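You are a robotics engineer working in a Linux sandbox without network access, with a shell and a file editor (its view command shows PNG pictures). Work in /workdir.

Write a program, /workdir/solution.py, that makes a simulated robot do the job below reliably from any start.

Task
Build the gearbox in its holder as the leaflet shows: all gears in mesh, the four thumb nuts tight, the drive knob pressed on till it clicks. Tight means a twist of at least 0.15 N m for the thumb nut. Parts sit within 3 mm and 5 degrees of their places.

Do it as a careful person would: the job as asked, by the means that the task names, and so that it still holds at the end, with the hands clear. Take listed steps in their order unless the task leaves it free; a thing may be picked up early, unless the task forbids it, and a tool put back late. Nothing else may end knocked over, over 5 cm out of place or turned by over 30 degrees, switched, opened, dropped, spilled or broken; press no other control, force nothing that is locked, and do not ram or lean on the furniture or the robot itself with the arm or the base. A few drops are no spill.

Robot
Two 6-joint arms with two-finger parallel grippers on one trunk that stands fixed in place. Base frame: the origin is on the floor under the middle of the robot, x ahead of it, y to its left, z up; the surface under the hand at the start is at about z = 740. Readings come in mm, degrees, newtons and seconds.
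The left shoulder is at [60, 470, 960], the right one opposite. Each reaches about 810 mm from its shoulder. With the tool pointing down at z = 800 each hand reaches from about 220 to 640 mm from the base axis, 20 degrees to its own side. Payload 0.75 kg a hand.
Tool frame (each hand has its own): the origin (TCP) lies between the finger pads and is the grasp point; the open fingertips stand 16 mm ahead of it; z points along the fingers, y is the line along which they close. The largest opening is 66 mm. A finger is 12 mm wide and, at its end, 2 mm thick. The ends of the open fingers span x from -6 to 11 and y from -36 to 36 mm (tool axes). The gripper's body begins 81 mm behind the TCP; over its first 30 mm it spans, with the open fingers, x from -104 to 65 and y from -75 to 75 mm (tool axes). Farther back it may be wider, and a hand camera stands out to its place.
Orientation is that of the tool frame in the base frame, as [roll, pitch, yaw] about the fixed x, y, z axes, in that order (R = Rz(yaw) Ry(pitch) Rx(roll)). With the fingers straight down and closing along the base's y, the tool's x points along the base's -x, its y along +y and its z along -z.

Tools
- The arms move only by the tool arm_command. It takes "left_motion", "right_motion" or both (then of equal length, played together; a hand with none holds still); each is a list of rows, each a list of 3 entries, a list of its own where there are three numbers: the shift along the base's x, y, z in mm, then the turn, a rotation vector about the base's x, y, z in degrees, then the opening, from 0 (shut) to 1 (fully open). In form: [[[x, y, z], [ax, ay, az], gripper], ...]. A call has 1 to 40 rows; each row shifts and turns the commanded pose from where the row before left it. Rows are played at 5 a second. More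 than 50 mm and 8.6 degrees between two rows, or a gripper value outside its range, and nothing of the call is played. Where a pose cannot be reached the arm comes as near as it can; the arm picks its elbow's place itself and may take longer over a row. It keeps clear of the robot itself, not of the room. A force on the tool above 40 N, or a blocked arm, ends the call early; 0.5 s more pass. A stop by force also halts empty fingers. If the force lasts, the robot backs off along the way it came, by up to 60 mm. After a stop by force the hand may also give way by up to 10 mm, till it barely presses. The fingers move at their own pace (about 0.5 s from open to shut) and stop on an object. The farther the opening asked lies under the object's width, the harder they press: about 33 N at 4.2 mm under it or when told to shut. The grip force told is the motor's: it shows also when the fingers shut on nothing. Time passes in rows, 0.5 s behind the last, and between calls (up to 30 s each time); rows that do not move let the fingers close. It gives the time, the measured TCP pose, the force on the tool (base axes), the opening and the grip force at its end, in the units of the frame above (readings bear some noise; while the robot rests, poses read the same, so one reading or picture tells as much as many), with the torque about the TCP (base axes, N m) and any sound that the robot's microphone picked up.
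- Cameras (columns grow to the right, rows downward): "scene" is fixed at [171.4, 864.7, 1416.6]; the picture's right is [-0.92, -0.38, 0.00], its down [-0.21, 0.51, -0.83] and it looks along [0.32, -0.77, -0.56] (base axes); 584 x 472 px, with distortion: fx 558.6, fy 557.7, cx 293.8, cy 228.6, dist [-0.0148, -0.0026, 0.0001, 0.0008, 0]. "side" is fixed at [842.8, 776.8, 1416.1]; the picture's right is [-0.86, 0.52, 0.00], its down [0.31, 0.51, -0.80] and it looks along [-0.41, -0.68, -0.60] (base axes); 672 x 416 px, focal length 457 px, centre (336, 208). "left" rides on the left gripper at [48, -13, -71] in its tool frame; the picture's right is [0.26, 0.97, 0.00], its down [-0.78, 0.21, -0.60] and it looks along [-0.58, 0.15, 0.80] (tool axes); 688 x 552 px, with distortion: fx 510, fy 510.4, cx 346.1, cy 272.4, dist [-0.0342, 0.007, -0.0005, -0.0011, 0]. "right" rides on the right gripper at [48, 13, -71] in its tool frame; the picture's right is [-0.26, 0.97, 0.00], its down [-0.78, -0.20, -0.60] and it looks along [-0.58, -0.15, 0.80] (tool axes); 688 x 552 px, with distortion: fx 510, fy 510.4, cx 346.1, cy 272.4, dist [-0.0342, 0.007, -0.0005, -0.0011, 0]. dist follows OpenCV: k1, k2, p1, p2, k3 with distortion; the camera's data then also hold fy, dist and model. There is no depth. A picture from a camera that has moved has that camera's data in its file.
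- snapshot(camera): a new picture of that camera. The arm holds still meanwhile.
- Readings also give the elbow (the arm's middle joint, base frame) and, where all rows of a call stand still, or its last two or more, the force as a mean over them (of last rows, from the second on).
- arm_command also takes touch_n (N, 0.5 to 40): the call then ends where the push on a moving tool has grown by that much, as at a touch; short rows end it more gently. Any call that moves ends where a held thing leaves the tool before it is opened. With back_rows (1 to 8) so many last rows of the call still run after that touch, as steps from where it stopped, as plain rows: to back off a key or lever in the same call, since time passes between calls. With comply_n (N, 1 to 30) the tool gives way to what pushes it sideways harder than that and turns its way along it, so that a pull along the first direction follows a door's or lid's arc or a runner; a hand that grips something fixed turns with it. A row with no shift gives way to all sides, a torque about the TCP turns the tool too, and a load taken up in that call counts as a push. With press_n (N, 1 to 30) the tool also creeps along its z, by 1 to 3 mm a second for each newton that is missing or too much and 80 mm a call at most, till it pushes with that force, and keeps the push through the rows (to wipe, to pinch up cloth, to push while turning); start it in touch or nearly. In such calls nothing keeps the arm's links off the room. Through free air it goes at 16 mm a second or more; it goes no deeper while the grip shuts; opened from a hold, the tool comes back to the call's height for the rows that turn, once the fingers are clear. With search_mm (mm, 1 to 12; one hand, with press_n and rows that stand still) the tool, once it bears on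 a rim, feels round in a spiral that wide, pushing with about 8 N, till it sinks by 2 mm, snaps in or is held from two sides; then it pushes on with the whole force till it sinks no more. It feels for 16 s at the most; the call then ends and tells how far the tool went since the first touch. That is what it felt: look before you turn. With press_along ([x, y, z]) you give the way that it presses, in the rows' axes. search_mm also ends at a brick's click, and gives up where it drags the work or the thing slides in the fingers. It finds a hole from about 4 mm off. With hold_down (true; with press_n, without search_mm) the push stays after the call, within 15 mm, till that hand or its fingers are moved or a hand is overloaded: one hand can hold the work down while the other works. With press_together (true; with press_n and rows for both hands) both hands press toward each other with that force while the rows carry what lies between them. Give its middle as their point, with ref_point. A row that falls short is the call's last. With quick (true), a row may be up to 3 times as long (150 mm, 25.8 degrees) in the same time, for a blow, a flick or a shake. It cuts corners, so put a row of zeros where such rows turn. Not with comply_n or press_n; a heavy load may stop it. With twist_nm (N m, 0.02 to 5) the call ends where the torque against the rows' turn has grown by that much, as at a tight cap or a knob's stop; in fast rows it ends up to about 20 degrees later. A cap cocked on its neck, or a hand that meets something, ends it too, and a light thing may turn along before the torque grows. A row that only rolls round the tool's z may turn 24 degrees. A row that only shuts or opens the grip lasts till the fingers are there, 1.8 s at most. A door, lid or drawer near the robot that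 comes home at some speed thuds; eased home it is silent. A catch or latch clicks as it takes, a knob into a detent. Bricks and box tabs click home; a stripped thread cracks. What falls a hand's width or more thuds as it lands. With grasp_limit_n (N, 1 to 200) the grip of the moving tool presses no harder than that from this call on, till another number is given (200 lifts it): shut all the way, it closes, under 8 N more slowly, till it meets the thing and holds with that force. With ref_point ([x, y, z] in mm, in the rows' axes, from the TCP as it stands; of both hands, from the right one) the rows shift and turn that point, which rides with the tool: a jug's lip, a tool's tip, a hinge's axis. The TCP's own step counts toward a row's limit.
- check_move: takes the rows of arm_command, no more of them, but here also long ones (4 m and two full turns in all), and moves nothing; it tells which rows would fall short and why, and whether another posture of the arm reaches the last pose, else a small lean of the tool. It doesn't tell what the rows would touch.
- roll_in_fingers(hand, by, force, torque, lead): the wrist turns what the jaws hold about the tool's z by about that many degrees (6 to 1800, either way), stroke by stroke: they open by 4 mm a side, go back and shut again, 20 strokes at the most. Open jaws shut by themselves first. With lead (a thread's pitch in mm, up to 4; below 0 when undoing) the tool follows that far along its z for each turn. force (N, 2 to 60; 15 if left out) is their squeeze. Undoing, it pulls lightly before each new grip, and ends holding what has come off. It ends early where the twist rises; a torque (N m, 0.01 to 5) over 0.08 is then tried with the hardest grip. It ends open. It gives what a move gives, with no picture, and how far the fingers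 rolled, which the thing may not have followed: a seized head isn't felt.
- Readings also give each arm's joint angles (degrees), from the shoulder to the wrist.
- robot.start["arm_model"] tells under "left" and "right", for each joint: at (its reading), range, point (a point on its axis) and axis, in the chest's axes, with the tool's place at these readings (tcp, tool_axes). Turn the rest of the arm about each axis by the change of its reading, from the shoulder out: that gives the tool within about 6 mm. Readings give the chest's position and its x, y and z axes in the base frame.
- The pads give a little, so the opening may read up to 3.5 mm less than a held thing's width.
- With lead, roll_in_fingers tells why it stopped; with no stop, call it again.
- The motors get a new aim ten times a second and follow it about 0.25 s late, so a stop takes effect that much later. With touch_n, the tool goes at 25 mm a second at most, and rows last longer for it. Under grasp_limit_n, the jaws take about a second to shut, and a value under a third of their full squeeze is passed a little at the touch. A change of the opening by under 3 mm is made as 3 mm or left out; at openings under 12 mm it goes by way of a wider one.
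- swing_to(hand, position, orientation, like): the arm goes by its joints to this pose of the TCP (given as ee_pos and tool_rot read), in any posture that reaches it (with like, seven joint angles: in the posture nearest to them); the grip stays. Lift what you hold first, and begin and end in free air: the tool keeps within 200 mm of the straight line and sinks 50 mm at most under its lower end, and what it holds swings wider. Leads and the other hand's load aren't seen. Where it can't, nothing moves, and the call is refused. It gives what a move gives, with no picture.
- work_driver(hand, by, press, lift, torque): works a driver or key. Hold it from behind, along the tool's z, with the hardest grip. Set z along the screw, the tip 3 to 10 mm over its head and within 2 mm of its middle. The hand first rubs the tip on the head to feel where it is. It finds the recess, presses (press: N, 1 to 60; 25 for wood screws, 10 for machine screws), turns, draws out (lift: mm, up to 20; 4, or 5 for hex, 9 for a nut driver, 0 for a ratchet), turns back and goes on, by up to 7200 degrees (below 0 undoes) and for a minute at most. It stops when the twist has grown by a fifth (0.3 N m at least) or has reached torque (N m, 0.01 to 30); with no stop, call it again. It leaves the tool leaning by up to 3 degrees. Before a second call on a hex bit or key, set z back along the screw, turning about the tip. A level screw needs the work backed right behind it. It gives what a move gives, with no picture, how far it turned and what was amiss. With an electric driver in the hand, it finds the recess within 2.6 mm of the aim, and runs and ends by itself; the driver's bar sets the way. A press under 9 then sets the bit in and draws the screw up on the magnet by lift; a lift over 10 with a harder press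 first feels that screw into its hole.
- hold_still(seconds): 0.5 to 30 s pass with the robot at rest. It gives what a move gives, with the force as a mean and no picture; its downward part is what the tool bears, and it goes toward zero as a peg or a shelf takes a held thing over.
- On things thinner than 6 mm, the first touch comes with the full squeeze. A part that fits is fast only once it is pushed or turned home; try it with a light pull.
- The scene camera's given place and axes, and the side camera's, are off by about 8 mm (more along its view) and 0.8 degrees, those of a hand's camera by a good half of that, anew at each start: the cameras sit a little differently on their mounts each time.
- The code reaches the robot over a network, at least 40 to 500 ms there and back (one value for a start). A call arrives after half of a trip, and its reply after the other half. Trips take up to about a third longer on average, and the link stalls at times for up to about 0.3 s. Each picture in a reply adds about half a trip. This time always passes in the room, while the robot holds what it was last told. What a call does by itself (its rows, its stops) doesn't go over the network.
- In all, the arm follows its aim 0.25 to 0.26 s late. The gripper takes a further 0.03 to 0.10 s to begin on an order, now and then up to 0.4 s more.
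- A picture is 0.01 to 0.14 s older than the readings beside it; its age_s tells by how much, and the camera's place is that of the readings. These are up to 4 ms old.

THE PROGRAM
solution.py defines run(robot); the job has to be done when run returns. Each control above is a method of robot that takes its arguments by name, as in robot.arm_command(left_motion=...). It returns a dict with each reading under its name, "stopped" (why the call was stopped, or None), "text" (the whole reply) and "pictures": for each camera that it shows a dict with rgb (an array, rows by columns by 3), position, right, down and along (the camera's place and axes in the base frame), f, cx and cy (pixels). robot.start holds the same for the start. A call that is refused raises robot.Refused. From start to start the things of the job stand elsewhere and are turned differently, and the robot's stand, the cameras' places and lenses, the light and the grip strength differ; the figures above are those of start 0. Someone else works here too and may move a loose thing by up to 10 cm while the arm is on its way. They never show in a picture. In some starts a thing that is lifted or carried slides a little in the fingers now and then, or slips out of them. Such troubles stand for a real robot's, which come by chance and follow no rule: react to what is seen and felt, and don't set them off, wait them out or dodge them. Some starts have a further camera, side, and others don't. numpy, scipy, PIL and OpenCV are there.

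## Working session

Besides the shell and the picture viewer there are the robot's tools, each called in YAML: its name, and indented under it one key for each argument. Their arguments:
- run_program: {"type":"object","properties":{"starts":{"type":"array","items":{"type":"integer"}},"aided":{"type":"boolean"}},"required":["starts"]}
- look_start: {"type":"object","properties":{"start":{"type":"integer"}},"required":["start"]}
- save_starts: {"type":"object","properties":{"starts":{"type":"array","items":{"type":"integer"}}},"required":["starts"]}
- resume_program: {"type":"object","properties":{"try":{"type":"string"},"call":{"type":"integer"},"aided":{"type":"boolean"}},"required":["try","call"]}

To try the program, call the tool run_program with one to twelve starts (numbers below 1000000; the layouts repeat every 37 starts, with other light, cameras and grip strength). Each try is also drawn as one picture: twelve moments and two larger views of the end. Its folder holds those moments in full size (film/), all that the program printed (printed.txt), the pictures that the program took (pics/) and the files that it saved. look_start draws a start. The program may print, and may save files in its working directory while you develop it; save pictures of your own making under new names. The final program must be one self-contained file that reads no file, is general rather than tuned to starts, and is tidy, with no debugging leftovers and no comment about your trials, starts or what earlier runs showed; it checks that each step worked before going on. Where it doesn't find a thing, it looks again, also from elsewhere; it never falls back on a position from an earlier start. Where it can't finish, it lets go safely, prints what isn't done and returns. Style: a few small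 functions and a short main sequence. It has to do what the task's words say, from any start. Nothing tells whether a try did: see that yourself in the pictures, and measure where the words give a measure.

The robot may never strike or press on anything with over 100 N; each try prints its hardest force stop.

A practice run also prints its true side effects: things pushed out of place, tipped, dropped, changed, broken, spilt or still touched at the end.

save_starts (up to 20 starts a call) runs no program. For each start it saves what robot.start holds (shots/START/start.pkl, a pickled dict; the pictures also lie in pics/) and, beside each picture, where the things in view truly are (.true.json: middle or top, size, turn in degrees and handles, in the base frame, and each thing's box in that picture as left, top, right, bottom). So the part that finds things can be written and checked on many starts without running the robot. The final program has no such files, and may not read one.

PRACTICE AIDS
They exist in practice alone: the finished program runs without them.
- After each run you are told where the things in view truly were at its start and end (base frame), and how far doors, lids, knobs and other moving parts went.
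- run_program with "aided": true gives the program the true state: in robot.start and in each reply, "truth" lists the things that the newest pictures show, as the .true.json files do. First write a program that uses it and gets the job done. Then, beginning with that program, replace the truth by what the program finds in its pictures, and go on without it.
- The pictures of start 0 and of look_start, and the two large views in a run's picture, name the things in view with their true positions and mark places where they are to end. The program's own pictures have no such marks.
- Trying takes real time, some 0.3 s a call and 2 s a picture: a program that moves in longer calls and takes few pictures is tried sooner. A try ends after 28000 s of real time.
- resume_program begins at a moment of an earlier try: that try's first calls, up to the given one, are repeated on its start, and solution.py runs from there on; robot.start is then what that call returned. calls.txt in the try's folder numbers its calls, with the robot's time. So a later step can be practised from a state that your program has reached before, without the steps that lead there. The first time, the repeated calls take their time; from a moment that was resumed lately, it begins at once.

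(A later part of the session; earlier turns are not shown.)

```bash
cd /workdir/dev; ls -la; wc -l vis.py arm.py parts.py cell.py plan.py job.py last.py devlog.py; cat build.sh
```

```text
total 118820
drwxr-xr-x 3 agent agent     4096 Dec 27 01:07 .
drwxr-xr-x 9 agent agent     4096 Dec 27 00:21 ..
-rw-r--r-- 1 agent agent    16245 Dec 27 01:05 arm.py
-rw-r--r-- 1 agent agent   158522 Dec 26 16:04 base.pkl
-rwxr-xr-x 1 agent agent      228 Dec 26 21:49 build.sh
-rw-r--r-- 1 agent agent     1769 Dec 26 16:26 c1.py
-rw-r--r-- 1 agent agent    17143 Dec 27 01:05 cell.py
-rw-r--r-- 1 agent agent     1512 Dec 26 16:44 col.py
-rw-r--r-- 1 agent agent     3696 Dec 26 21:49 devlog.py
-rw-r--r-- 1 agent agent      115 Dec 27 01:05 ed.py
-rw-r--r-- 1 agent agent     1419 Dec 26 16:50 exp10.py
-rw-r--r-- 1 agent agent     2010 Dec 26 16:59 exp11.py
-rw-r--r-- 1 agent agent     1592 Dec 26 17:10 exp12.py
-rw-r--r-- 1 agent agent      358 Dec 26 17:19 exp13.py
-rw-r--r-- 1 agent agent      114 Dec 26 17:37 exp14.py
-rw-r--r-- 1 agent agent     4001 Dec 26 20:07 exp15.py
-rw-r--r-- 1 agent agent     3482 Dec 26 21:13 exp16.py
-rw-r--r-- 1 agent agent      788 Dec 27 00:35 exp17.py
-rw-r--r-- 1 agent agent     1642 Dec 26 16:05 exp4.py
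-rw-r--r-- 1 agent agent      944 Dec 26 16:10 exp5.py
-rw-r--r-- 1 agent agent     1533 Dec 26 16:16 exp6.py
-rw-r--r-- 1 agent agent     1223 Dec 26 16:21 exp7.py
-rw-r--r-- 1 agent agent     1400 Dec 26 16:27 exp8.py
-rw-r--r-- 1 agent agent     1124 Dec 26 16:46 exp9.py
-rw-r--r-- 1 agent agent      637 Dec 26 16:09 f1.py
-rw-r--r-- 1 agent agent      616 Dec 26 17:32 f10.py
-rw-r--r-- 1 agent agent      974 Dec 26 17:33 f11.py
-rw-r--r-- 1 agent agent      482 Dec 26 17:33 f12.py
-rw-r--r-- 1 agent agent     1104 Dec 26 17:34 f13.py
-rw-r--r-- 1 agent agent      477 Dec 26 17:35 f14.py
-rw-r--r-- 1 agent agent      258 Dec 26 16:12 f2.py
-rw-r--r-- 1 agent agent      383 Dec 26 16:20 f3.py
-rw-r--r-- 1 agent agent      497 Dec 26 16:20 f4.py
-rw-r--r-- 1 agent agent      417 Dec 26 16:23 f5.py
-rw-r--r-- 1 agent agent      301 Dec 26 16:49 f6.py
-rw-r--r-- 1 agent agent      458 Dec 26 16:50 f7.py
-rw-r--r-- 1 agent agent      683 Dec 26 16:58 f8.py
-rw-r--r-- 1 agent agent      767 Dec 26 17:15 f9.py
-rw-r--r-- 1 agent agent     1504 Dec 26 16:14 fg.py
-rw-r--r-- 1 agent agent     1930 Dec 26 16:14 fg2.py
-rw-r--r-- 1 agent agent  3058941 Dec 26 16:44 fit_bal.pkl
-rw-r--r-- 1 agent agent  9394428 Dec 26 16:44 fit_gea.pkl
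-rw-r--r-- 1 agent agent 20820926 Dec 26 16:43 fit_mid.pkl
-rw-r--r-- 1 agent agent 19907110 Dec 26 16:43 fit_out.pkl
-rw-r--r-- 1 agent agent  4702811 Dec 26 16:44 fit_pla.pkl
-rw-r--r-- 1 agent agent 54040873 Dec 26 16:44 fit_rin.pkl
-rw-r--r-- 1 agent agent  4889574 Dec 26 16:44 fit_sun.pkl
-rw-r--r-- 1 agent agent  3420799 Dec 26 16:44 fit_thu.pkl
-rw-r--r-- 1 agent agent     1205 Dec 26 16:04 g1.py
-rw-r--r-- 1 agent agent     1014 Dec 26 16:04 g2.py
-rw-r--r-- 1 agent agent     1184 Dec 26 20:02 h1.py
-rw-r--r-- 1 agent agent     2276 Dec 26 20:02 h2.py
-rw-r--r-- 1 agent agent      649 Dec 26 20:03 h3.py
-rw-r--r-- 1 agent agent     1475 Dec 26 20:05 h4.py
-rw-r--r-- 1 agent agent     1038 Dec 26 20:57 h5.py
-rw-r--r-- 1 agent agent      977 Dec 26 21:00 h6.py
-rw-r--r-- 1 agent agent      945 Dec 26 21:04 h7.py
-rw-r--r-- 1 agent agent     6116 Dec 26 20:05 holders.pkl
-rw-r--r-- 1 agent agent      398 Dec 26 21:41 i1.py
-rw-r--r-- 1 agent agent     1082 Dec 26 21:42 i2.py
-rw-r--r-- 1 agent agent     1377 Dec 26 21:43 i3.py
-rw-r--r-- 1 agent agent      519 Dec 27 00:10 j1.py
-rw-r--r-- 1 agent agent      963 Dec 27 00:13 j2.py
-rw-r--r-- 1 agent agent     2389 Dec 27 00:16 j3.py
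-rw-r--r-- 1 agent agent     1337 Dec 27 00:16 j4.py
-rw-r--r-- 1 agent agent      533 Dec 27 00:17 j5.py
-rw-r--r-- 1 agent agent   542175 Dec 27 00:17 j6.pkl
-rw-r--r-- 1 agent agent     1246 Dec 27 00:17 j6.py
-rw-r--r-- 1 agent agent    15108 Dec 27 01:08 job.py
-rw-r--r-- 1 agent agent      274 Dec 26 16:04 k1.py
-rw-r--r-- 1 agent agent     1662 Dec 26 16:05 k2.py
-rw-r--r-- 1 agent agent    50889 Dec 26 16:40 k3.pkl
-rw-r--r-- 1 agent agent      883 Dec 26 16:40 k3.py
-rw-r--r-- 1 agent agent     1813 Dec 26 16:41 k4.py
-rw-r--r-- 1 agent agent     1020 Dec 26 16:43 k5.pkl
-rw-r--r-- 1 agent agent     1493 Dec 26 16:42 k5.py
-rw-r--r-- 1 agent agent      966 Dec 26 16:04 kin.py
-rw-r--r-- 1 agent agent     9944 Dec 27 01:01 last.py
-rw-r--r-- 1 agent agent   102342 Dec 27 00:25 layouts.pkl
-rw-r--r-- 1 agent agent     4740 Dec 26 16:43 m1.py
-rw-r--r-- 1 agent agent     1182 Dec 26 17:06 m2.py
-rw-r--r-- 1 agent agent     2418 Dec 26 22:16 mock.py
-rw-r--r-- 1 agent agent     2849 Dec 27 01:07 o1.txt
-rw-r--r-- 1 agent agent     2631 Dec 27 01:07 o2.txt
drwxr-xr-x 2 agent agent     4096 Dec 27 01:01 old1
-rw-r--r-- 1 agent agent      970 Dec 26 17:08 p1.py
-rw-r--r-- 1 agent agent      556 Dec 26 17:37 p2.py
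-rw-r--r-- 1 agent agent     9297 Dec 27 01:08 parts.py
-rw-r--r-- 1 agent agent     6116 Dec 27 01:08 plan.py
-rw-r--r-- 1 agent agent      662 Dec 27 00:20 q1.py
-rw-r--r-- 1 agent agent      391 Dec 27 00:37 q10.py
-rw-r--r-- 1 agent agent      204 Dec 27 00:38 q11.pkl
-rw-r--r-- 1 agent agent     1924 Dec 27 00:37 q11.py
-rw-r--r-- 1 agent agent     1395 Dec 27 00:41 q12.py
-rw-r--r-- 1 agent agent     1897 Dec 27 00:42 q13.py
-rw-r--r-- 1 agent agent     1820 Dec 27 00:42 q14.py
-rw-r--r-- 1 agent agent      291 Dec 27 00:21 q2.py
-rw-r--r-- 1 agent agent      894 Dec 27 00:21 q3.py
-rw-r--r-- 1 agent agent      770 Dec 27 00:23 q4.py
-rw-r--r-- 1 agent agent      968 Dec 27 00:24 q5.py
-rw-r--r-- 1 agent agent      377 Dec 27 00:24 q6.py
-rw-r--r-- 1 agent agent      397 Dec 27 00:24 q7.py
-rw-r--r-- 1 agent agent     2190 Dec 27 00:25 q8.py
-rw-r--r-- 1 agent agent      364 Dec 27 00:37 q9.py
-rw-r--r-- 1 agent agent     1320 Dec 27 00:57 r1.py
-rw-r--r-- 1 agent agent     1726 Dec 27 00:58 r2.py
-rw-r--r-- 1 agent agent     1376 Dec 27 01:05 r3.py
-rw-r--r-- 1 agent agent      339 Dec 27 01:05 r4.py
-rw-r--r-- 1 agent agent     1243 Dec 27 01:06 r5.py
-rw-r--r-- 1 agent agent     1219 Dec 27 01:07 r6.py
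-rw-r--r-- 1 agent agent      699 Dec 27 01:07 r7.py
-rw-r--r-- 1 agent agent     1134 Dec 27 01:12 s0.txt
-rw-r--r-- 1 agent agent      730 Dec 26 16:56 s1.py
-rw-r--r-- 1 agent agent     1290 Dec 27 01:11 s1.txt
-rw-r--r-- 1 agent agent     3408 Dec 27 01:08 sim.py
-rw-r--r-- 1 agent agent      485 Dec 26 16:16 t1.py
-rw-r--r-- 1 agent agent      499 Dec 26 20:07 t2.py
-rw-r--r-- 1 agent agent     5451 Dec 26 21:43 tools.py
-rw-r--r-- 1 agent agent      299 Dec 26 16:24 v1.py
-rw-r--r-- 1 agent agent      106 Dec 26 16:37 v2.py
-rw-r--r-- 1 agent agent      399 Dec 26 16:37 v3.py
-rw-r--r-- 1 agent agent      383 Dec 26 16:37 v4.py
-rw-r--r-- 1 agent agent      642 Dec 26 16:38 v5.py
-rw-r--r-- 1 agent agent      181 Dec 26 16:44 v6.py
-rw-r--r-- 1 agent agent      401 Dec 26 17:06 v7.py
-rw-r--r-- 1 agent agent      549 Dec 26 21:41 v8.py
-rw-r--r-- 1 agent agent    12383 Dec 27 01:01 vis.py
  271 vis.py
  310 arm.py
  246 parts.py
  313 cell.py
  113 plan.py
  324 job.py
  234 last.py
   59 devlog.py
 1870 total
#!/bin/bash
cd /workdir/dev; cat vis.py arm.py parts.py cell.py plan.py job.py last.py devlog.py "$@" | grep -v -E '^from (vis|arm|parts|cell|job|plan|tools|devlog) import' > ../solution.py; python3 -m py_compile ../solution.py
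```

```bash
cd /workdir/dev; cat vis.py arm.py
```

```text
from contextlib import suppress
from itertools import product

import cv2
import numpy as np
from scipy.spatial import ConvexHull
from scipy.spatial.transform import Rotation


def frame(pos=(0, 0, 0), rot=None):
    T = np.eye(4)
    T[:3, 3] = pos
    if rot is not None:
        T[:3, :3] = rot
    return T


def turn(x=0.0, y=0.0, z=0.0):
    return frame(rot=Rotation.from_rotvec([x, y, z], degrees=True).as_matrix())


def shift(x=0.0, y=0.0, z=0.0):
    return frame((x, y, z))


def inv(T):
    return frame(-T[:3, :3].T @ T[:3, 3], T[:3, :3].T)


def apply(T, P):
    return np.asarray(P, float) @ T[:3, :3].T + T[:3, 3]


def twist(T):
    return np.r_[T[:3, 3], Rotation.from_matrix(T[:3, :3]).as_rotvec(degrees=True)]


def untwist(v):
    return shift(*v[:3]) @ turn(*v[3:])


def yaw_of(T):
    return np.degrees(np.arctan2(T[1, 0] - T[0, 1], T[0, 0] + T[1, 1]))


def tilt_of(T):
    return np.degrees(np.arccos(np.clip(T[2, 2], -1, 1)))


def upright(T):
    return shift(*T[:3, 3]) @ turn(z=yaw_of(T))


def wrap(angle, period=360):
    return (angle + period / 2) % period - period / 2


class Shape:
    """Edges that a part shows, and the solids that hide what lies behind it."""

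    def __init__(self):
        self.points, self.tangents = np.zeros((0, 3)), np.zeros((0, 3))
        self.walls, self.tubes, self.hulls = np.zeros((0, 4)), [], []

    def edge(self, P, T):
        self.points, self.tangents = np.r_[self.points, P], np.r_[self.tangents, T]

    def circle(self, r, z, x=0.0, y=0.0, n=40):
        a = np.arange(n) * 2 * np.pi / n
        self.edge(np.c_[x + r * np.cos(a), y + r * np.sin(a), np.full(n, z)], np.c_[-np.sin(a), np.cos(a), 0 * a])

    def line(self, p, q, n):
        p, q = np.array(p, float), np.array(q, float)
        self.edge(p + np.outer((np.arange(n) + 0.5) / n, q - p), np.tile((q - p) / np.linalg.norm(q - p), (n, 1)))

    def wall(self, r, z0, z1, x=0.0, y=0.0, n=6):
        z = z0 + (np.arange(n) + 0.5) / n * (z1 - z0)
        self.walls = np.r_[self.walls, np.c_[np.full(n, x), np.full(n, y), z, np.full(n, r)]]

    def tube(self, r, z0, z1, x=0.0, y=0.0, bore=0.0):
        self.tubes.append((x, y, r, bore, z0, z1))

    def drum(self, r, z0, z1, x=0.0, y=0.0, bore=0.0, n=32):
        self.circle(r, z1, x, y, n)
        self.circle(r, z0, x, y, n)
        self.wall(r, z0, z1, x, y, n // 6)
        self.tube(r, z0, z1, x, y, bore)
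        if bore:
            self.circle(bore, z1, x, y, n * 2 // 3)

    def pin(self, z0, z1, x=0.0, y=0.0):
        """A steel pin with a chamfered top."""
        self.drum(3.9, z0, z1 - 1.4, x, y, n=12)
        self.wall(3.9, z0, z1 - 1.4, x, y, 8)
        self.circle(2.65, z1, x, y, 12)
        self.tube(2.65, z1 - 1.6, z1, x, y)

    def gear(self, height):
        """Twelve teeth with pointed ends, one of them along x."""
        self.tube(9.5, 0, height)
        lo, hi = 1.4, height - 1.4
        for k in range(12):
            T = turn(z=30 * k)
            self.hull(apply(T, [(r, s * w, z) for r, w in ((9, 1.6), (11.8, 1.6), (13.6, 0.55)) for s in (-1, 1) for z in (lo, hi)]))
            for s in (-1, 1):
                self.line(*apply(T, [(13.6, 0.55 * s, lo), (13.6, 0.55 * s, hi)]), 3)
                self.line(*apply(T, [(10, 0.95 * s, height), (12, 0.95 * s, height)]), 2)
                for z in (lo, hi):
                    self.line(*apply(T, [(11.8, 1.6 * s, z), (13.6, 0.55 * s, z)]), 1)
                    self.line(*apply(T, [(10, 1.6 * s, z), (11.8, 1.6 * s, z)]), 1)

    def hull(self, corners):
        self.hulls.append(np.unique(ConvexHull(corners).equations.round(6), axis=0))

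    def box(self, hx, hy, z0, z1, x=0.0, y=0.0):
        self.hull([(x + i * hx, y + j * hy, z) for i in (-1, 1) for j in (-1, 1) for z in (z0, z1)])

    def add(self, other, z):
        """Take in another shape of round parts, raised by z."""
        self.edge(other.points + (0, 0, z), other.tangents)
        self.walls = np.r_[self.walls, other.walls + (0, 0, z, 0)]
        self.tubes += [(*tube[:4], tube[4] + z, tube[5] + z) for tube in other.tubes]

    def samples(self, eye):
        """Points and tangents of the edges, with the outlines of round walls, that the eye does not see end on."""
        d = eye[:2] - self.walls[:, :2]
        a, b = np.arctan2(d[:, 1], d[:, 0]), np.arccos(np.minimum(self.walls[:, 3] / np.hypot(*d.T), 1))
        sides = [self.walls[:, :3] + self.walls[:, 3:] * np.c_[np.cos(c), np.sin(c), 0 * c] for c in (a + b, a - b)]
        P, tangent = np.vstack([self.points] + sides), np.r_[self.tangents, np.tile([0, 0, 1.0], (2 * len(d), 1))]
        across = np.abs(((P - eye) * tangent).sum(1)) < 0.98 * np.linalg.norm(P - eye, axis=1)
        return P[across], tangent[across]

    def hides(self, P, eye):
        """Which points lie behind this shape's solids; all in the shape's own frame."""
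        D = eye - P
        span = np.linalg.norm(D, axis=1)
        D = D / span[:, None] + 1e-9
        hidden = np.zeros(len(P), bool)
        for x, y, r, bore, z0, z1 in self.tubes:
            t = (np.array([[z0 + 0.05], [z1 - 0.05]]) - P[:, 2]) / D[:, 2]
            lo, hi = np.maximum(t.min(0), 0), np.minimum(t.max(0), span)
            a, off = (D[:, :2] ** 2).sum(1), P[:, :2] - (x, y)
            mid = -(off * D[:, :2]).sum(1) / a
            miss = (off ** 2).sum(1) - mid ** 2 * a
            inside = []
            for radius in (r - 0.05, bore + 0.05):
                half = np.sqrt(np.maximum(radius ** 2 - miss, 0) / a)
                inside.append(np.maximum(np.minimum(hi, mid + half) - np.maximum(lo, mid - half), 0))
            hidden |= inside[0] - inside[1] > 0.2
        for planes in self.hulls:
            rate, gap = D @ planes[:, :3].T, P @ planes[:, :3].T + planes[:, 3] + 0.05
            t = -gap / rate
            lo = np.maximum(np.where(rate < 0, t, -1e9).max(1), 0)
            hidden |= np.minimum(np.where(rate > 0, t, 1e9).min(1), span) - lo > 0.2
        return hidden


class Picture:
    """One camera picture; poses handed to it are in the camera's frame."""

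    def __init__(self, data):
        self.rgb = np.ascontiguousarray(data['rgb'])
        self.focal = np.array([data['f'], data.get('fy', data['f'])])
        self.centre = np.array([data['cx'], data['cy']])
        self.dist = np.array(data.get('dist', np.zeros(5)), float)
        self.size = np.array(self.rgb.shape[1::-1])
        self.smooth = cv2.GaussianBlur(self.rgb.astype(np.float32), (0, 0), 0.7)
        self._slopes = None

    def project(self, P):
        x, y = (P[:, :2] / np.maximum(P[:, 2:], 1.0)).T
        k1, k2, p1, p2, _ = self.dist
        r2 = np.minimum(x * x + y * y, 2.0)
        k = 1 + k1 * r2 + k2 * r2 * r2
        return self.centre + self.focal * np.c_[x * k + 2 * p1 * x * y + p2 * (r2 + 2 * x * x),
                                                y * k + 2 * p2 * x * y + p1 * (r2 + 2 * y * y)]

    def rays(self, uv):
        K = np.array([[self.focal[0], 0, self.centre[0]], [0, self.focal[1], self.centre[1]], [0, 0, 1]])
        flat = cv2.undistortPoints(np.array(uv, float).reshape(-1, 1, 2), K, self.dist).reshape(-1, 2)
        return np.c_[flat, np.ones(len(flat))]

    def colours(self, uv):
        uv = uv.astype(np.float32)
        flat = uv.reshape(len(uv), -1, 2)
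        out = cv2.remap(self.smooth, flat[..., 0], flat[..., 1], cv2.INTER_LINEAR, borderMode=cv2.BORDER_REPLICATE)
        return out.reshape(uv.shape[:-1] + (3,))

    def outline(self, shape, T, others=()):
        """Index, point, pixel and picture normal of each edge sample that is in plain view."""
        eye = inv(T)[:3, 3]
        P, tangent = shape.samples(eye)
        C = apply(T, P)
        uv = self.project(C)
        along = self.project(apply(T, P + 0.1 * tangent)) - uv
        length = np.linalg.norm(along, axis=1)
        seen = (C[:, 2] > 20) & (uv > 4).all(1) & (uv < self.size - 5).all(1)
        seen[seen] = ~shape.hides(P[seen], eye)
        for other, U in others:
            seen[seen] = ~other.hides(apply(inv(U), C[seen]), inv(U)[:3, 3])
        return np.flatnonzero(seen), P[seen], uv[seen], along[seen, ::-1] * (1, -1) / length[seen, None]

    def find_edges(self, uv, normal, reach):
        """Offset along each normal to the likeliest colour step, and that step's strength."""
        s = np.arange(-np.ceil(reach) - 1, np.ceil(reach) + 1.1, 0.5)
        line = uv[:, None] + s[:, None] * normal[:, None]
        side = normal[:, None, ::-1] * (1, -1)
        profile = sum(self.colours(line + k * side) for k in (-1.2, 0, 1.2)) / 3
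        step = np.linalg.norm(profile[:, 2:] - profile[:, :-2], axis=2)
        light = np.sqrt(profile[:, 2:-2].mean(2) + 25) / 10
        peak = (step[:, 1:-1] >= step[:, 2:]) & (step[:, 1:-1] > step[:, :-2])
        merit = peak * np.sqrt(step[:, 1:-1] / light) * np.exp(-0.5 * (s[2:-2] / (0.7 * reach)) ** 2)
        best, rows = merit.argmax(1), np.arange(len(uv))
        a, b, c = (step[rows, best + k] for k in range(3))
        offset = s[best + 2] + 0.25 * (a - c) / np.minimum(a - 2 * b + c, -1e-6)
        found = merit[rows, best] > 0
        return offset * found, b * found / light[rows, best]

    def slopes(self):
        """Half-size maps of how strongly the colour changes in each of eight directions."""
        if self._slopes is None:
            small = np.sqrt(cv2.pyrDown(self.smooth) + 10)
            gx, gy = (cv2.Sobel(small, cv2.CV_32F, *d, scale=0.125) for d in ((1, 0), (0, 1)))
            maps = [np.linalg.norm(gx * np.cos(a) + gy * np.sin(a), axis=2) for a in np.arange(8) * np.pi / 8]
            sharp = [np.minimum(np.maximum(maps[i] - maps[(i + 4) % 8], 0), 0.7) for i in range(8)]
            self._slopes = [cv2.GaussianBlur(cv2.dilate(m, np.ones((3, 3))), (0, 0), 1.0).astype(np.float32) for m in sharp]
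        return self._slopes

    def search(self, shape, guesses, reach, others=()):
        """The guesses, each swung about the camera to where its outline matches best; best first."""
        k = int(reach // 2) + 1
        maps = [np.pad(m, k) for m in self.slopes()]
        found = []
        for T in guesses:
            _, P, uv, normal = self.outline(shape, T, others)
            if len(uv) < 12:
                continue
            pick = slice(None, None, 1 + len(uv) // 250)
            bins = np.round(np.arctan2(normal[pick, 1], normal[pick, 0]) * 8 / np.pi).astype(int) % 8
            score = sum(maps[b][v:v + 2 * k + 1, u:u + 2 * k + 1] for b, (u, v) in zip(bins, (uv[pick] / 2).round().astype(int)))
            move = 2.0 * (np.array(np.unravel_index(score.argmax(), score.shape))[::-1] - k)
            a, b = (r / np.linalg.norm(r) for r in self.rays([uv.mean(0), uv.mean(0) + move]))
            found.append((score.max() / len(bins), turn(*np.degrees(np.cross(a, b))) @ T))
        return sorted(found, key=lambda f: -f[0])

    def fit(self, shape, T, spread, others=(), reaches=(6, 4, 3, 2, 2), prior=None, about=np.eye(4)):
        """Pose whose edges lie on the picture's, held near the prior by spread (mm, degrees) in a frame on the shape.

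        Also gives the share of the visible edge that was matched, and the pose's information matrix."""
        prior = T if prior is None else prior
        hold = np.array([twist(inv(about) @ untwist(e) @ about) for e in 0.01 * np.eye(6)]) * 100 / spread
        hold = hold @ hold.T
        share, info = 0.0, hold
        for reach in reaches:
            _, P, uv, normal = self.outline(shape, T, others)
            if len(P) < 12:
                return T, 0.0, hold
            offset, strength = self.find_edges(uv, normal, reach)
            goal = uv + offset[:, None] * normal
            trust = np.clip((strength - 1.5) / 5, 0, 1)
            for _ in range(3):
                C = apply(T, P)
                miss = ((goal - self.project(C)) * normal).sum(1)
                g = normal * self.focal / C[:, 2:]
                g = np.c_[g, -(g * C[:, :2]).sum(1) / C[:, 2]] @ T[:3, :3]
                J = np.c_[g, np.radians(np.cross(P, g))]
                w = trust / (1 + (miss / (0.2 * reach + 0.1)) ** 2)
                info = J.T @ (J * w[:, None]) + hold
                T = T @ untwist(np.linalg.solve(info, J.T @ (w * miss) + hold @ twist(inv(T) @ prior)))
            share = float(np.mean((np.abs(miss) < 1.0) & (strength > 2.5)))
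        return T, share, info
from vis import *

JOINT_AXES = (2, 1, 1, 0, 1, 0)
JOINT_LIMITS = np.array([[-170, -100, 5, -100, 9, -165], [170, 69.2, 172, 100, 120, 165]])
MASSES = ((1, (12, 0, 205), 0.79), (2, (105, 0, 0), 0.32), (3, (51, 0, 0), 0.41), (4, (47, 0, 0), 0.12), (5, (0, 0, 0), 0.7))
# Degrees by which each joint's aim has to lead it: always, per N m of load, in moving, and per N m in moving.
LEADS = np.array([[0, 0, 0.17, 0], [0, -0.19, 0.5, 0.085], [0, -0.13, 0.22, 0.055],
                  [0, -0.8, 0.1, 0.2], [0, -0.75, 0.1, 0.2], [0, 0, 0.14, 0]])
LEAD_SPREAD = np.array([[0.03, 0, 0.06, 0], [0.15, 0.03, 0.15, 0.025], [0.1, 0.03, 0.1, 0.02],
                        [0.05, 0.4, 0.05, 0.1], [0.05, 0.25, 0.05, 0.1], [0.03, 0, 0.05, 0]])
LEAST_STEP = np.array([0.05, 0.1, 0.15, 0.2, 0.12, 0.2])
BREAKAWAY = np.array([0.25, 0.3, 0.5, 0.7, 0.7, 0.7])
RELUCTANCE = np.array([0.02, 0.02, 3, 0.1, 0.05, 0.002])
SPIRAL_PUSH = [2]  # dev


class Setback(Exception):
    """Something went amiss that another try may mend."""


def links(q):
    """Frames of the six joints and of the tool, from the shoulder."""
    frames, T = [], np.eye(4)
    for axis, angle, (x, z) in zip(JOINT_AXES, np.radians(q - (0, 0, 90, 0, 0, 0)),
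                                   ((0, 0), (0, 0), (59.55, 300), (200, 0), (100, 0), (105, 0))):
        step, i, j = shift(x, 0, z), (axis + 1) % 3, (axis + 2) % 3
        step[i, i] = step[j, j] = np.cos(angle)
        step[j, i], step[i, j] = np.sin(angle), -np.sin(angle)
        T = T @ step
        frames.append(T)
    return frames + [T @ np.array([[0, 0, 1, 95.0], [0, 1, 0, 0], [-1, 0, 0, 0], [0, 0, 0, 1]])]


def jacobian(q, point=(0, 0, 0)):
    """Shift (mm) of a point of the tool and its turn (degrees), in base axes, for each degree of each joint."""
    frames = links(q)
    axes = np.array([T[:3, a] for T, a in zip(frames, JOINT_AXES)])
    arms = apply(frames[-1], point) - [T[:3, 3] for T in frames[:6]]
    return np.c_[np.radians(np.cross(axes, arms)), axes].T


def gravity(q):
    """Torque (N m) that the arm's weight puts on each joint."""
    frames = links(q)
    pulls = [(k, apply(frames[k], centre), 9.81e-3 * mass) for k, centre, mass in MASSES]
    return np.array([sum(weight * ((p[0] - T[0, 3]) * T[1, axis] - (p[1] - T[1, 3]) * T[0, axis]) for k, p, weight in pulls if k >= j)
                     for j, (T, axis) in enumerate(zip(frames, JOINT_AXES))])


def solve_joints(T):
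    """Joint angles for a tool pose given from the shoulder, and how far the wrist is stretched (mm)."""
    wrist = T[:3, 3] - 200 * T[:3, 2]
    upper, far = np.hypot(59.55, 300), np.linalg.norm(wrist)
    at_shoulder = np.arccos(np.clip((upper ** 2 + far ** 2 - 300 ** 2) / (2 * upper * far), -1, 1))
    at_elbow = np.arccos(np.clip((far ** 2 - upper ** 2 - 300 ** 2) / (2 * upper * 300), -1, 1))
    kink = np.arctan2(59.55, 300)
    waist, shoulder = np.arctan2(wrist[1], wrist[0]), np.arccos(wrist[2] / far) - at_shoulder - kink
    c, s = np.cos(waist), np.sin(waist)
    cp, sp = np.sin(shoulder + at_elbow + kink), -np.cos(shoulder + at_elbow + kink)
    R = np.array([[c * cp, s * cp, -sp], [-s, c, 0], [c * sp, s * sp, cp]]) @ T[:3, :3]
    return np.degrees([waist, shoulder, at_elbow + kink, np.arctan2(R[1, 2], -R[2, 2]),
                       np.arccos(np.clip(R[0, 2], -1, 1)), np.arctan2(R[0, 1], -R[0, 0])]), far


def gap(A, B):
    """Shift and turn, in base axes, that take pose A to pose B."""
    return np.r_[B[:3, 3] - A[:3, 3], twist(frame(rot=B[:3, :3] @ A[:3, :3].T))[3:]]


def nudge(J, miss):
    """Steps of the shoulder, and of as few other joints as will do, that take up a miss."""
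    ways = []
    for used in product((0, 1), (1,), *4 * [(0, 1)]):
        A = J * used
        step = np.linalg.solve(A.T @ A + 0.01 * np.eye(6), A.T @ miss)
        if np.delete(np.abs(step) >= LEAST_STEP * used, 1).all():
            ways.append((np.sum((miss - A @ step) ** 2) + 0.5 * np.sum((A * LEAST_STEP) ** 2) + 0.01 * step @ step, step))
    return min(ways, key=lambda way: way[0])[1]


def leaning(heading, lean):
    """Tool orientation with the fingers down, tipped by lean toward the heading; they close level."""
    return turn(z=heading) @ turn(y=180 - lean)


def heading_of(T):
    return yaw_of(T @ turn(y=-180))


def told_pose(position, orientation):
    return frame(position, Rotation.from_euler('xyz', orientation, degrees=True).as_matrix())


def camera_pose(data):
    U, _, V = np.linalg.svd(np.array([data['right'], data['down'], data['along']]).T)
    return frame(data['position'], U @ V)


class Arm:
    """One arm. Poses are true ones: the arm's build errors, its sag and its friction are made up for here."""

    def __init__(self, robot, name):
        self.robot, self.name = robot, name
        start = robot.start
        self.shoulder = np.add(start['chest position'], start['arm_model'][name]['point'][1])
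        self.side = 1 if name == 'left' else -1
        self.signs = np.array([-self.side, 1, 1, -self.side, 1, -self.side])
        self.given_mount = untwist(np.array([48.1, -12.8, -70.8, -31.14, -23.97, 72.44]) if name == 'left' else
                                   np.array([48.1, 12.8, -70.8, -25.67, -33.36, 100.79]))
        self.leads, self.doubts = LEADS.copy(), np.array([np.diag(spread ** 2) for spread in LEAD_SPREAD])
        self.set_errors(np.zeros(17))
        self.opening, self.anchored, self.heard = 66.0, False, []
        self.read(start)
        self.command = self.motor_pose(self.at_ease())

    def set_errors(self, errors):
        """Errors of the six joint zeros, of the camera's mount (six) and of the arm's foot (five)."""
        self.errors, self.zeros = errors, errors[:6]
        self.mount = self.given_mount @ untwist(errors[6:12])
        self.foot = shift(*self.shoulder) @ untwist(np.r_[errors[12:], 0])

    def motor_pose(self, q):
        return shift(*self.shoulder) @ links(q)[-1]

    def pose_at(self, q):
        return self.foot @ links(q + self.zeros)[-1]

    @property
    def pose(self):
        return self.pose_at(self.q)

    def joints_for(self, T):
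        return solve_joints(inv(self.foot) @ T)[0] - self.zeros

    def strain(self, T):
        """How hard this pose is on the arm: 0 well within its limits, endless beyond them."""
        q, far = solve_joints(inv(self.foot) @ T)
        q = q - self.zeros
        if far > 602 or (q < JOINT_LIMITS[0]).any() or (q > JOINT_LIMITS[1]).any():
            return np.inf
        return max(far - 570, 0) / 15 + max(far - 590, 0) / 2 + max(q[1] - 66, 0) + max(24 - q[4], 0) / 6

    def bearing(self, point):
        return np.degrees(np.arctan2(point[1] - self.shoulder[1], point[0] - self.shoulder[0]))

    def swing(self, T):
        """How far the tool's heading is turned from the way in which the arm points."""
        return wrap(heading_of(T) - self.bearing(T[:3, 3]))

    def match_joints(self, q, T, weight):
        """Joint angles near these that give the pose, which is the finer reading."""
        J, W = jacobian(q), np.square([1, 1, 1, weight, weight, weight])
        return q + np.linalg.solve(J.T @ (J * W[:, None]) + np.eye(6), J.T @ (W * gap(self.motor_pose(q), T)))

    def read(self, reply):
        told = told_pose(reply[self.name + '_ee_pos'], reply[self.name + '_tool_rot'])
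        self.angles = reply[self.name + '_joint angles']
        self.q = self.match_joints(np.array(self.angles)[[0, 1, 3, 4, 5, 6]] * self.signs, told, 1)
        self.width, self.push = reply[self.name + '_width'], reply[self.name + '_contact_force'][2]
        self.moment = np.array(reply[self.name + '_moment'])
        self.heard += [reply['heard']] if reply.get('heard') else []
        self.reply = reply

    def look(self):
        data = self.robot.snapshot(camera=self.name)['pictures'][self.name]
        told = frame(self.motor_pose(self.q)[:3, 3], (camera_pose(data) @ inv(self.given_mount))[:3, :3])
        self.q = self.match_joints(self.q, told, 10)
        return data

    def terms(self, q, way, push=0):
        load = gravity(q) + (push * np.degrees(jacobian(q)[2]) / 1000 if push else 0)
        return np.c_[np.ones(6), load, way, way * np.abs(load)]

    def aim_for(self, q, way, push=0):
        """Aims that bring the joints to q, each moving its way (0: at rest), while the tool bears down with push."""
        return q + (self.leads * self.terms(q, way, push)).sum(1)

    def at_ease(self):
        return self.aim_for(self.q, np.zeros(6))

    def learn(self, way):
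        """Take note of the leads at which the joints that went these ways have come to rest."""
        for j, x in enumerate(self.terms(self.q, way)):
            if way[j]:
                P = self.doubts[j] + np.diag((0.15 * LEAD_SPREAD[j]) ** 2)
                gain = P @ x / (x @ P @ x + 0.18 ** 2)
                self.leads[j] += gain * np.clip(self.aim[j] - self.q[j] - x @ self.leads[j], -0.6, 0.6)
                self.doubts[j] = P - np.outer(gain, x @ P)

    def anchor(self):
        """Swing to where the tool is anyway, so that rows start from a known command."""
        if not self.anchored:
            T = self.motor_pose(self.at_ease())
            position, orientation = T[:3, 3].round(1), Rotation.from_matrix(T[:3, :3]).as_euler('xyz', degrees=True).round(1)
            try:
                self.read(self.robot.swing_to(hand=self.name, position=position.tolist(), orientation=orientation.tolist(), like=self.angles))
                self.command, self.anchored = told_pose(position, orientation), not self.reply['stopped']
            except self.robot.Refused:
                pass

    def rows_to(self, T, longest):
        """Rows that take the command to this pose; they are rounded as the robot rounds them."""
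        step, rows = gap(self.command, T), []
        for left in range(int(max(np.linalg.norm(step[:3]) / 49, np.linalg.norm(step[3:]) / 8.5) / longest) + 1, 0, -1):
            step = gap(self.command, T) / left
            move, spin = step[:3].round(1), step[3:].round(2)
            self.command = frame(self.command[:3, 3] + move, (turn(*spin) @ self.command)[:3, :3])
            rows.append([move.tolist(), spin.tolist(), min(self.opening / 66, 1.0)])
        return rows

    def play(self, aims, opening=None, after=0, **options):
        """Send joint aims as rows of the arm's command; the opening changes after so many of them."""
        rows = []
        for k, aim in enumerate(aims):
            if opening is not None and k == after:
                self.opening = float(opening)
            rows += self.rows_to(self.motor_pose(aim), 3 if options.get('quick') else 1)
        self.aim = aims[-1]
        for k in range(0, len(rows), 40):
            self.read(self.robot.arm_command(**{self.name + '_motion': rows[k:k + 40]}, **options))
            if self.reply['stopped']:
                self.command, self.anchored = self.motor_pose(self.q), False
                raise Setback(f'the {self.name} arm {self.reply["stopped"]}')

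    def path(self, A, B, speed):
        """Poses from A to B, swinging about the shoulder, a row apart and easing in and out."""
        ends = []
        for T in (A, B):
            bearing = self.bearing(T[:3, 3])
            place = apply(turn(z=-bearing), T[:3, 3] - self.shoulder)
            ends.append(np.r_[bearing, place, self.swing(T), twist(turn(y=-180) @ turn(z=-heading_of(T)) @ T)[3:]])
        whole, step = gap(A, B), ends[1] - ends[0]
        n = int(max(np.linalg.norm(whole[:3]) / speed, np.linalg.norm(whole[3:]) / 6, abs(step[4]) / 7)) + 2
        t = np.arange(1, n + 1) / n
        return [shift(*self.shoulder) @ turn(z=v[0]) @ shift(*v[1:4]) @ leaning(v[4], 0) @ turn(*v[5:])
                for v in ends[0] + np.outer(t - 0.4 * np.sin(2 * np.pi * t) / (2 * np.pi), step)]

    def aims_along(self, poses, push=0):
        """Aims that lead through these poses, and how far each joint has then gone since it last turned round."""
        aims, last, run = [], self.q, np.zeros(6)
        for goal in map(self.joints_for, poses):
            run, last = np.where((goal - last) * run > 0, run, 0) + goal - last, goal
            aims.append(self.aim_for(goal, np.sign(run) * (np.abs(run) > 0.08), push))
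        return aims, run

    def move(self, *poses, speed=35, settle=True, **options):
        """Go through free air, by way of these poses."""
        self.anchor()
        aims, run = self.aims_along([U for A, B in zip((self.pose,) + poses, poses) for U in self.path(A, B, speed)])
        self.play(aims + settle * aims[-1:], **options)
        if settle:
            say('   move', self.aim - self.q - (self.leads * self.terms(self.q, np.sign(run))).sum(1), np.sign(run) * (np.abs(run) > 0.8), twist(inv(poses[-1]) @ self.pose)[:3], 'F %.1f' % self.push)  # dev
            self.learn(np.sign(run) * (np.abs(run) > 0.8))

    def grip(self, opening, **options):
        """Move the fingers alone, with the joints at ease."""
        self.play(2 * [self.at_ease()], opening, after=1, **options)

    def line_up(self, T, point, lever, within):
        """Nudge the joints till a swing of the shoulder alone would bring the tool's point down to its place at T.

        The lever (mm) is how far from that point a wrong yaw tells."""
        q, weights = self.joints_for(T), np.array([1, 1, 1, 0.6, 0.6, np.radians(lever)])
        q[1] += 7 / jacobian(q, point)[2, 1]
        if apply(self.pose, point)[2] - apply(T, point)[2] > 11:
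            self.move(self.pose_at(q), speed=5)
        for tries in range(8):
            J = jacobian(self.q + self.zeros, point)
            miss = np.r_[apply(T, point) - apply(self.pose, point), gap(self.pose, T)[3:]]
            left = miss - J[:, 1] * miss[2] / J[2, 1]
            amiss, askew = np.hypot(*left[:2]) + lever * abs(np.radians(left[5])), np.hypot(*left[3:5]) > 0.9 + 0.1 * tries
            say('   line', (turn(z=-self.q[0])[:3, :3] @ left[:3])[:2], left[3:], 'h %.1f' % -miss[2], 'F %.1f' % self.push)  # dev
            if amiss > 25:
                raise Setback(f'the {self.name} arm does not get there')
            step = nudge(J * weights[:, None], miss * weights)
            height = step[1] * -J[2, 1]
            step[1] = 0 if 3.5 < height < 12 else (7 - height) / J[2, 1]
            way = np.sign(step) * (np.abs(step) > LEAST_STEP)
            if amiss < within + 0.08 * tries and not askew or not way.any() or tries == 7:
                return
            aim, kick = self.aim_for(self.q + step * np.abs(way), way), way * np.maximum(BREAKAWAY - np.abs(step), 0)
            self.play([aim + kick, aim - 0.4 * kick, aim - 0.4 * kick])

    def sink(self, depth, toward=None, push=0):
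        """Lower the tool by its shoulder; the other joints rest, or go to the pose given. Gives whether it was free."""
        J = jacobian(self.q + self.zeros)
        step = np.zeros(6) if toward is None else self.joints_for(toward) - self.q
        step[1] += (-depth - J[2] @ step) / J[2, 1]
        way = np.sign(step) * (np.abs(step) > 1.7 * LEAST_STEP)
        way[1] = 1
        n = int(depth / 2.5) + 1
        aims = [self.aim_for(self.q + step * (k + 1) / n, way, push) for k in range(n)]
        self.play(aims + aims[-1:])
        if self.push < 4.5 and not push:
            self.learn(np.eye(6)[1])
        return self.push < 6

    def spiral(self, T, point, radius, rocking):
        """Bear down lightly while the tool's point goes twice round its place at T, rocking by so many degrees."""
        weights = np.array([1, 1, 1, 0.15, 0.15, 0.3])
        J = jacobian(self.q + self.zeros, point) * weights[:, None]
        steps = np.linalg.solve(J.T @ J + np.diag(RELUCTANCE), J.T) * weights
        centre = np.r_[(apply(T, point) - apply(self.pose, point))[:2], -1, 0, 0, gap(self.pose, T)[5]]
        aims, last = [], self.q
        for k, r in enumerate([*np.linspace(radius - 0.8, radius, 16), 0]):
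            q = self.q + steps @ (centre + (r * np.cos(k * np.pi / 4), r * np.sin(k * np.pi / 4), 0, 0, 0, rocking * np.sin(k * 1.18)))
            way, last = np.tanh((q - last) / 0.05), q
            way[1] = 1
            aims.append(self.aim_for(q, way, push=SPIRAL_PUSH[0]))
        self.play(aims + aims[-1:])
```

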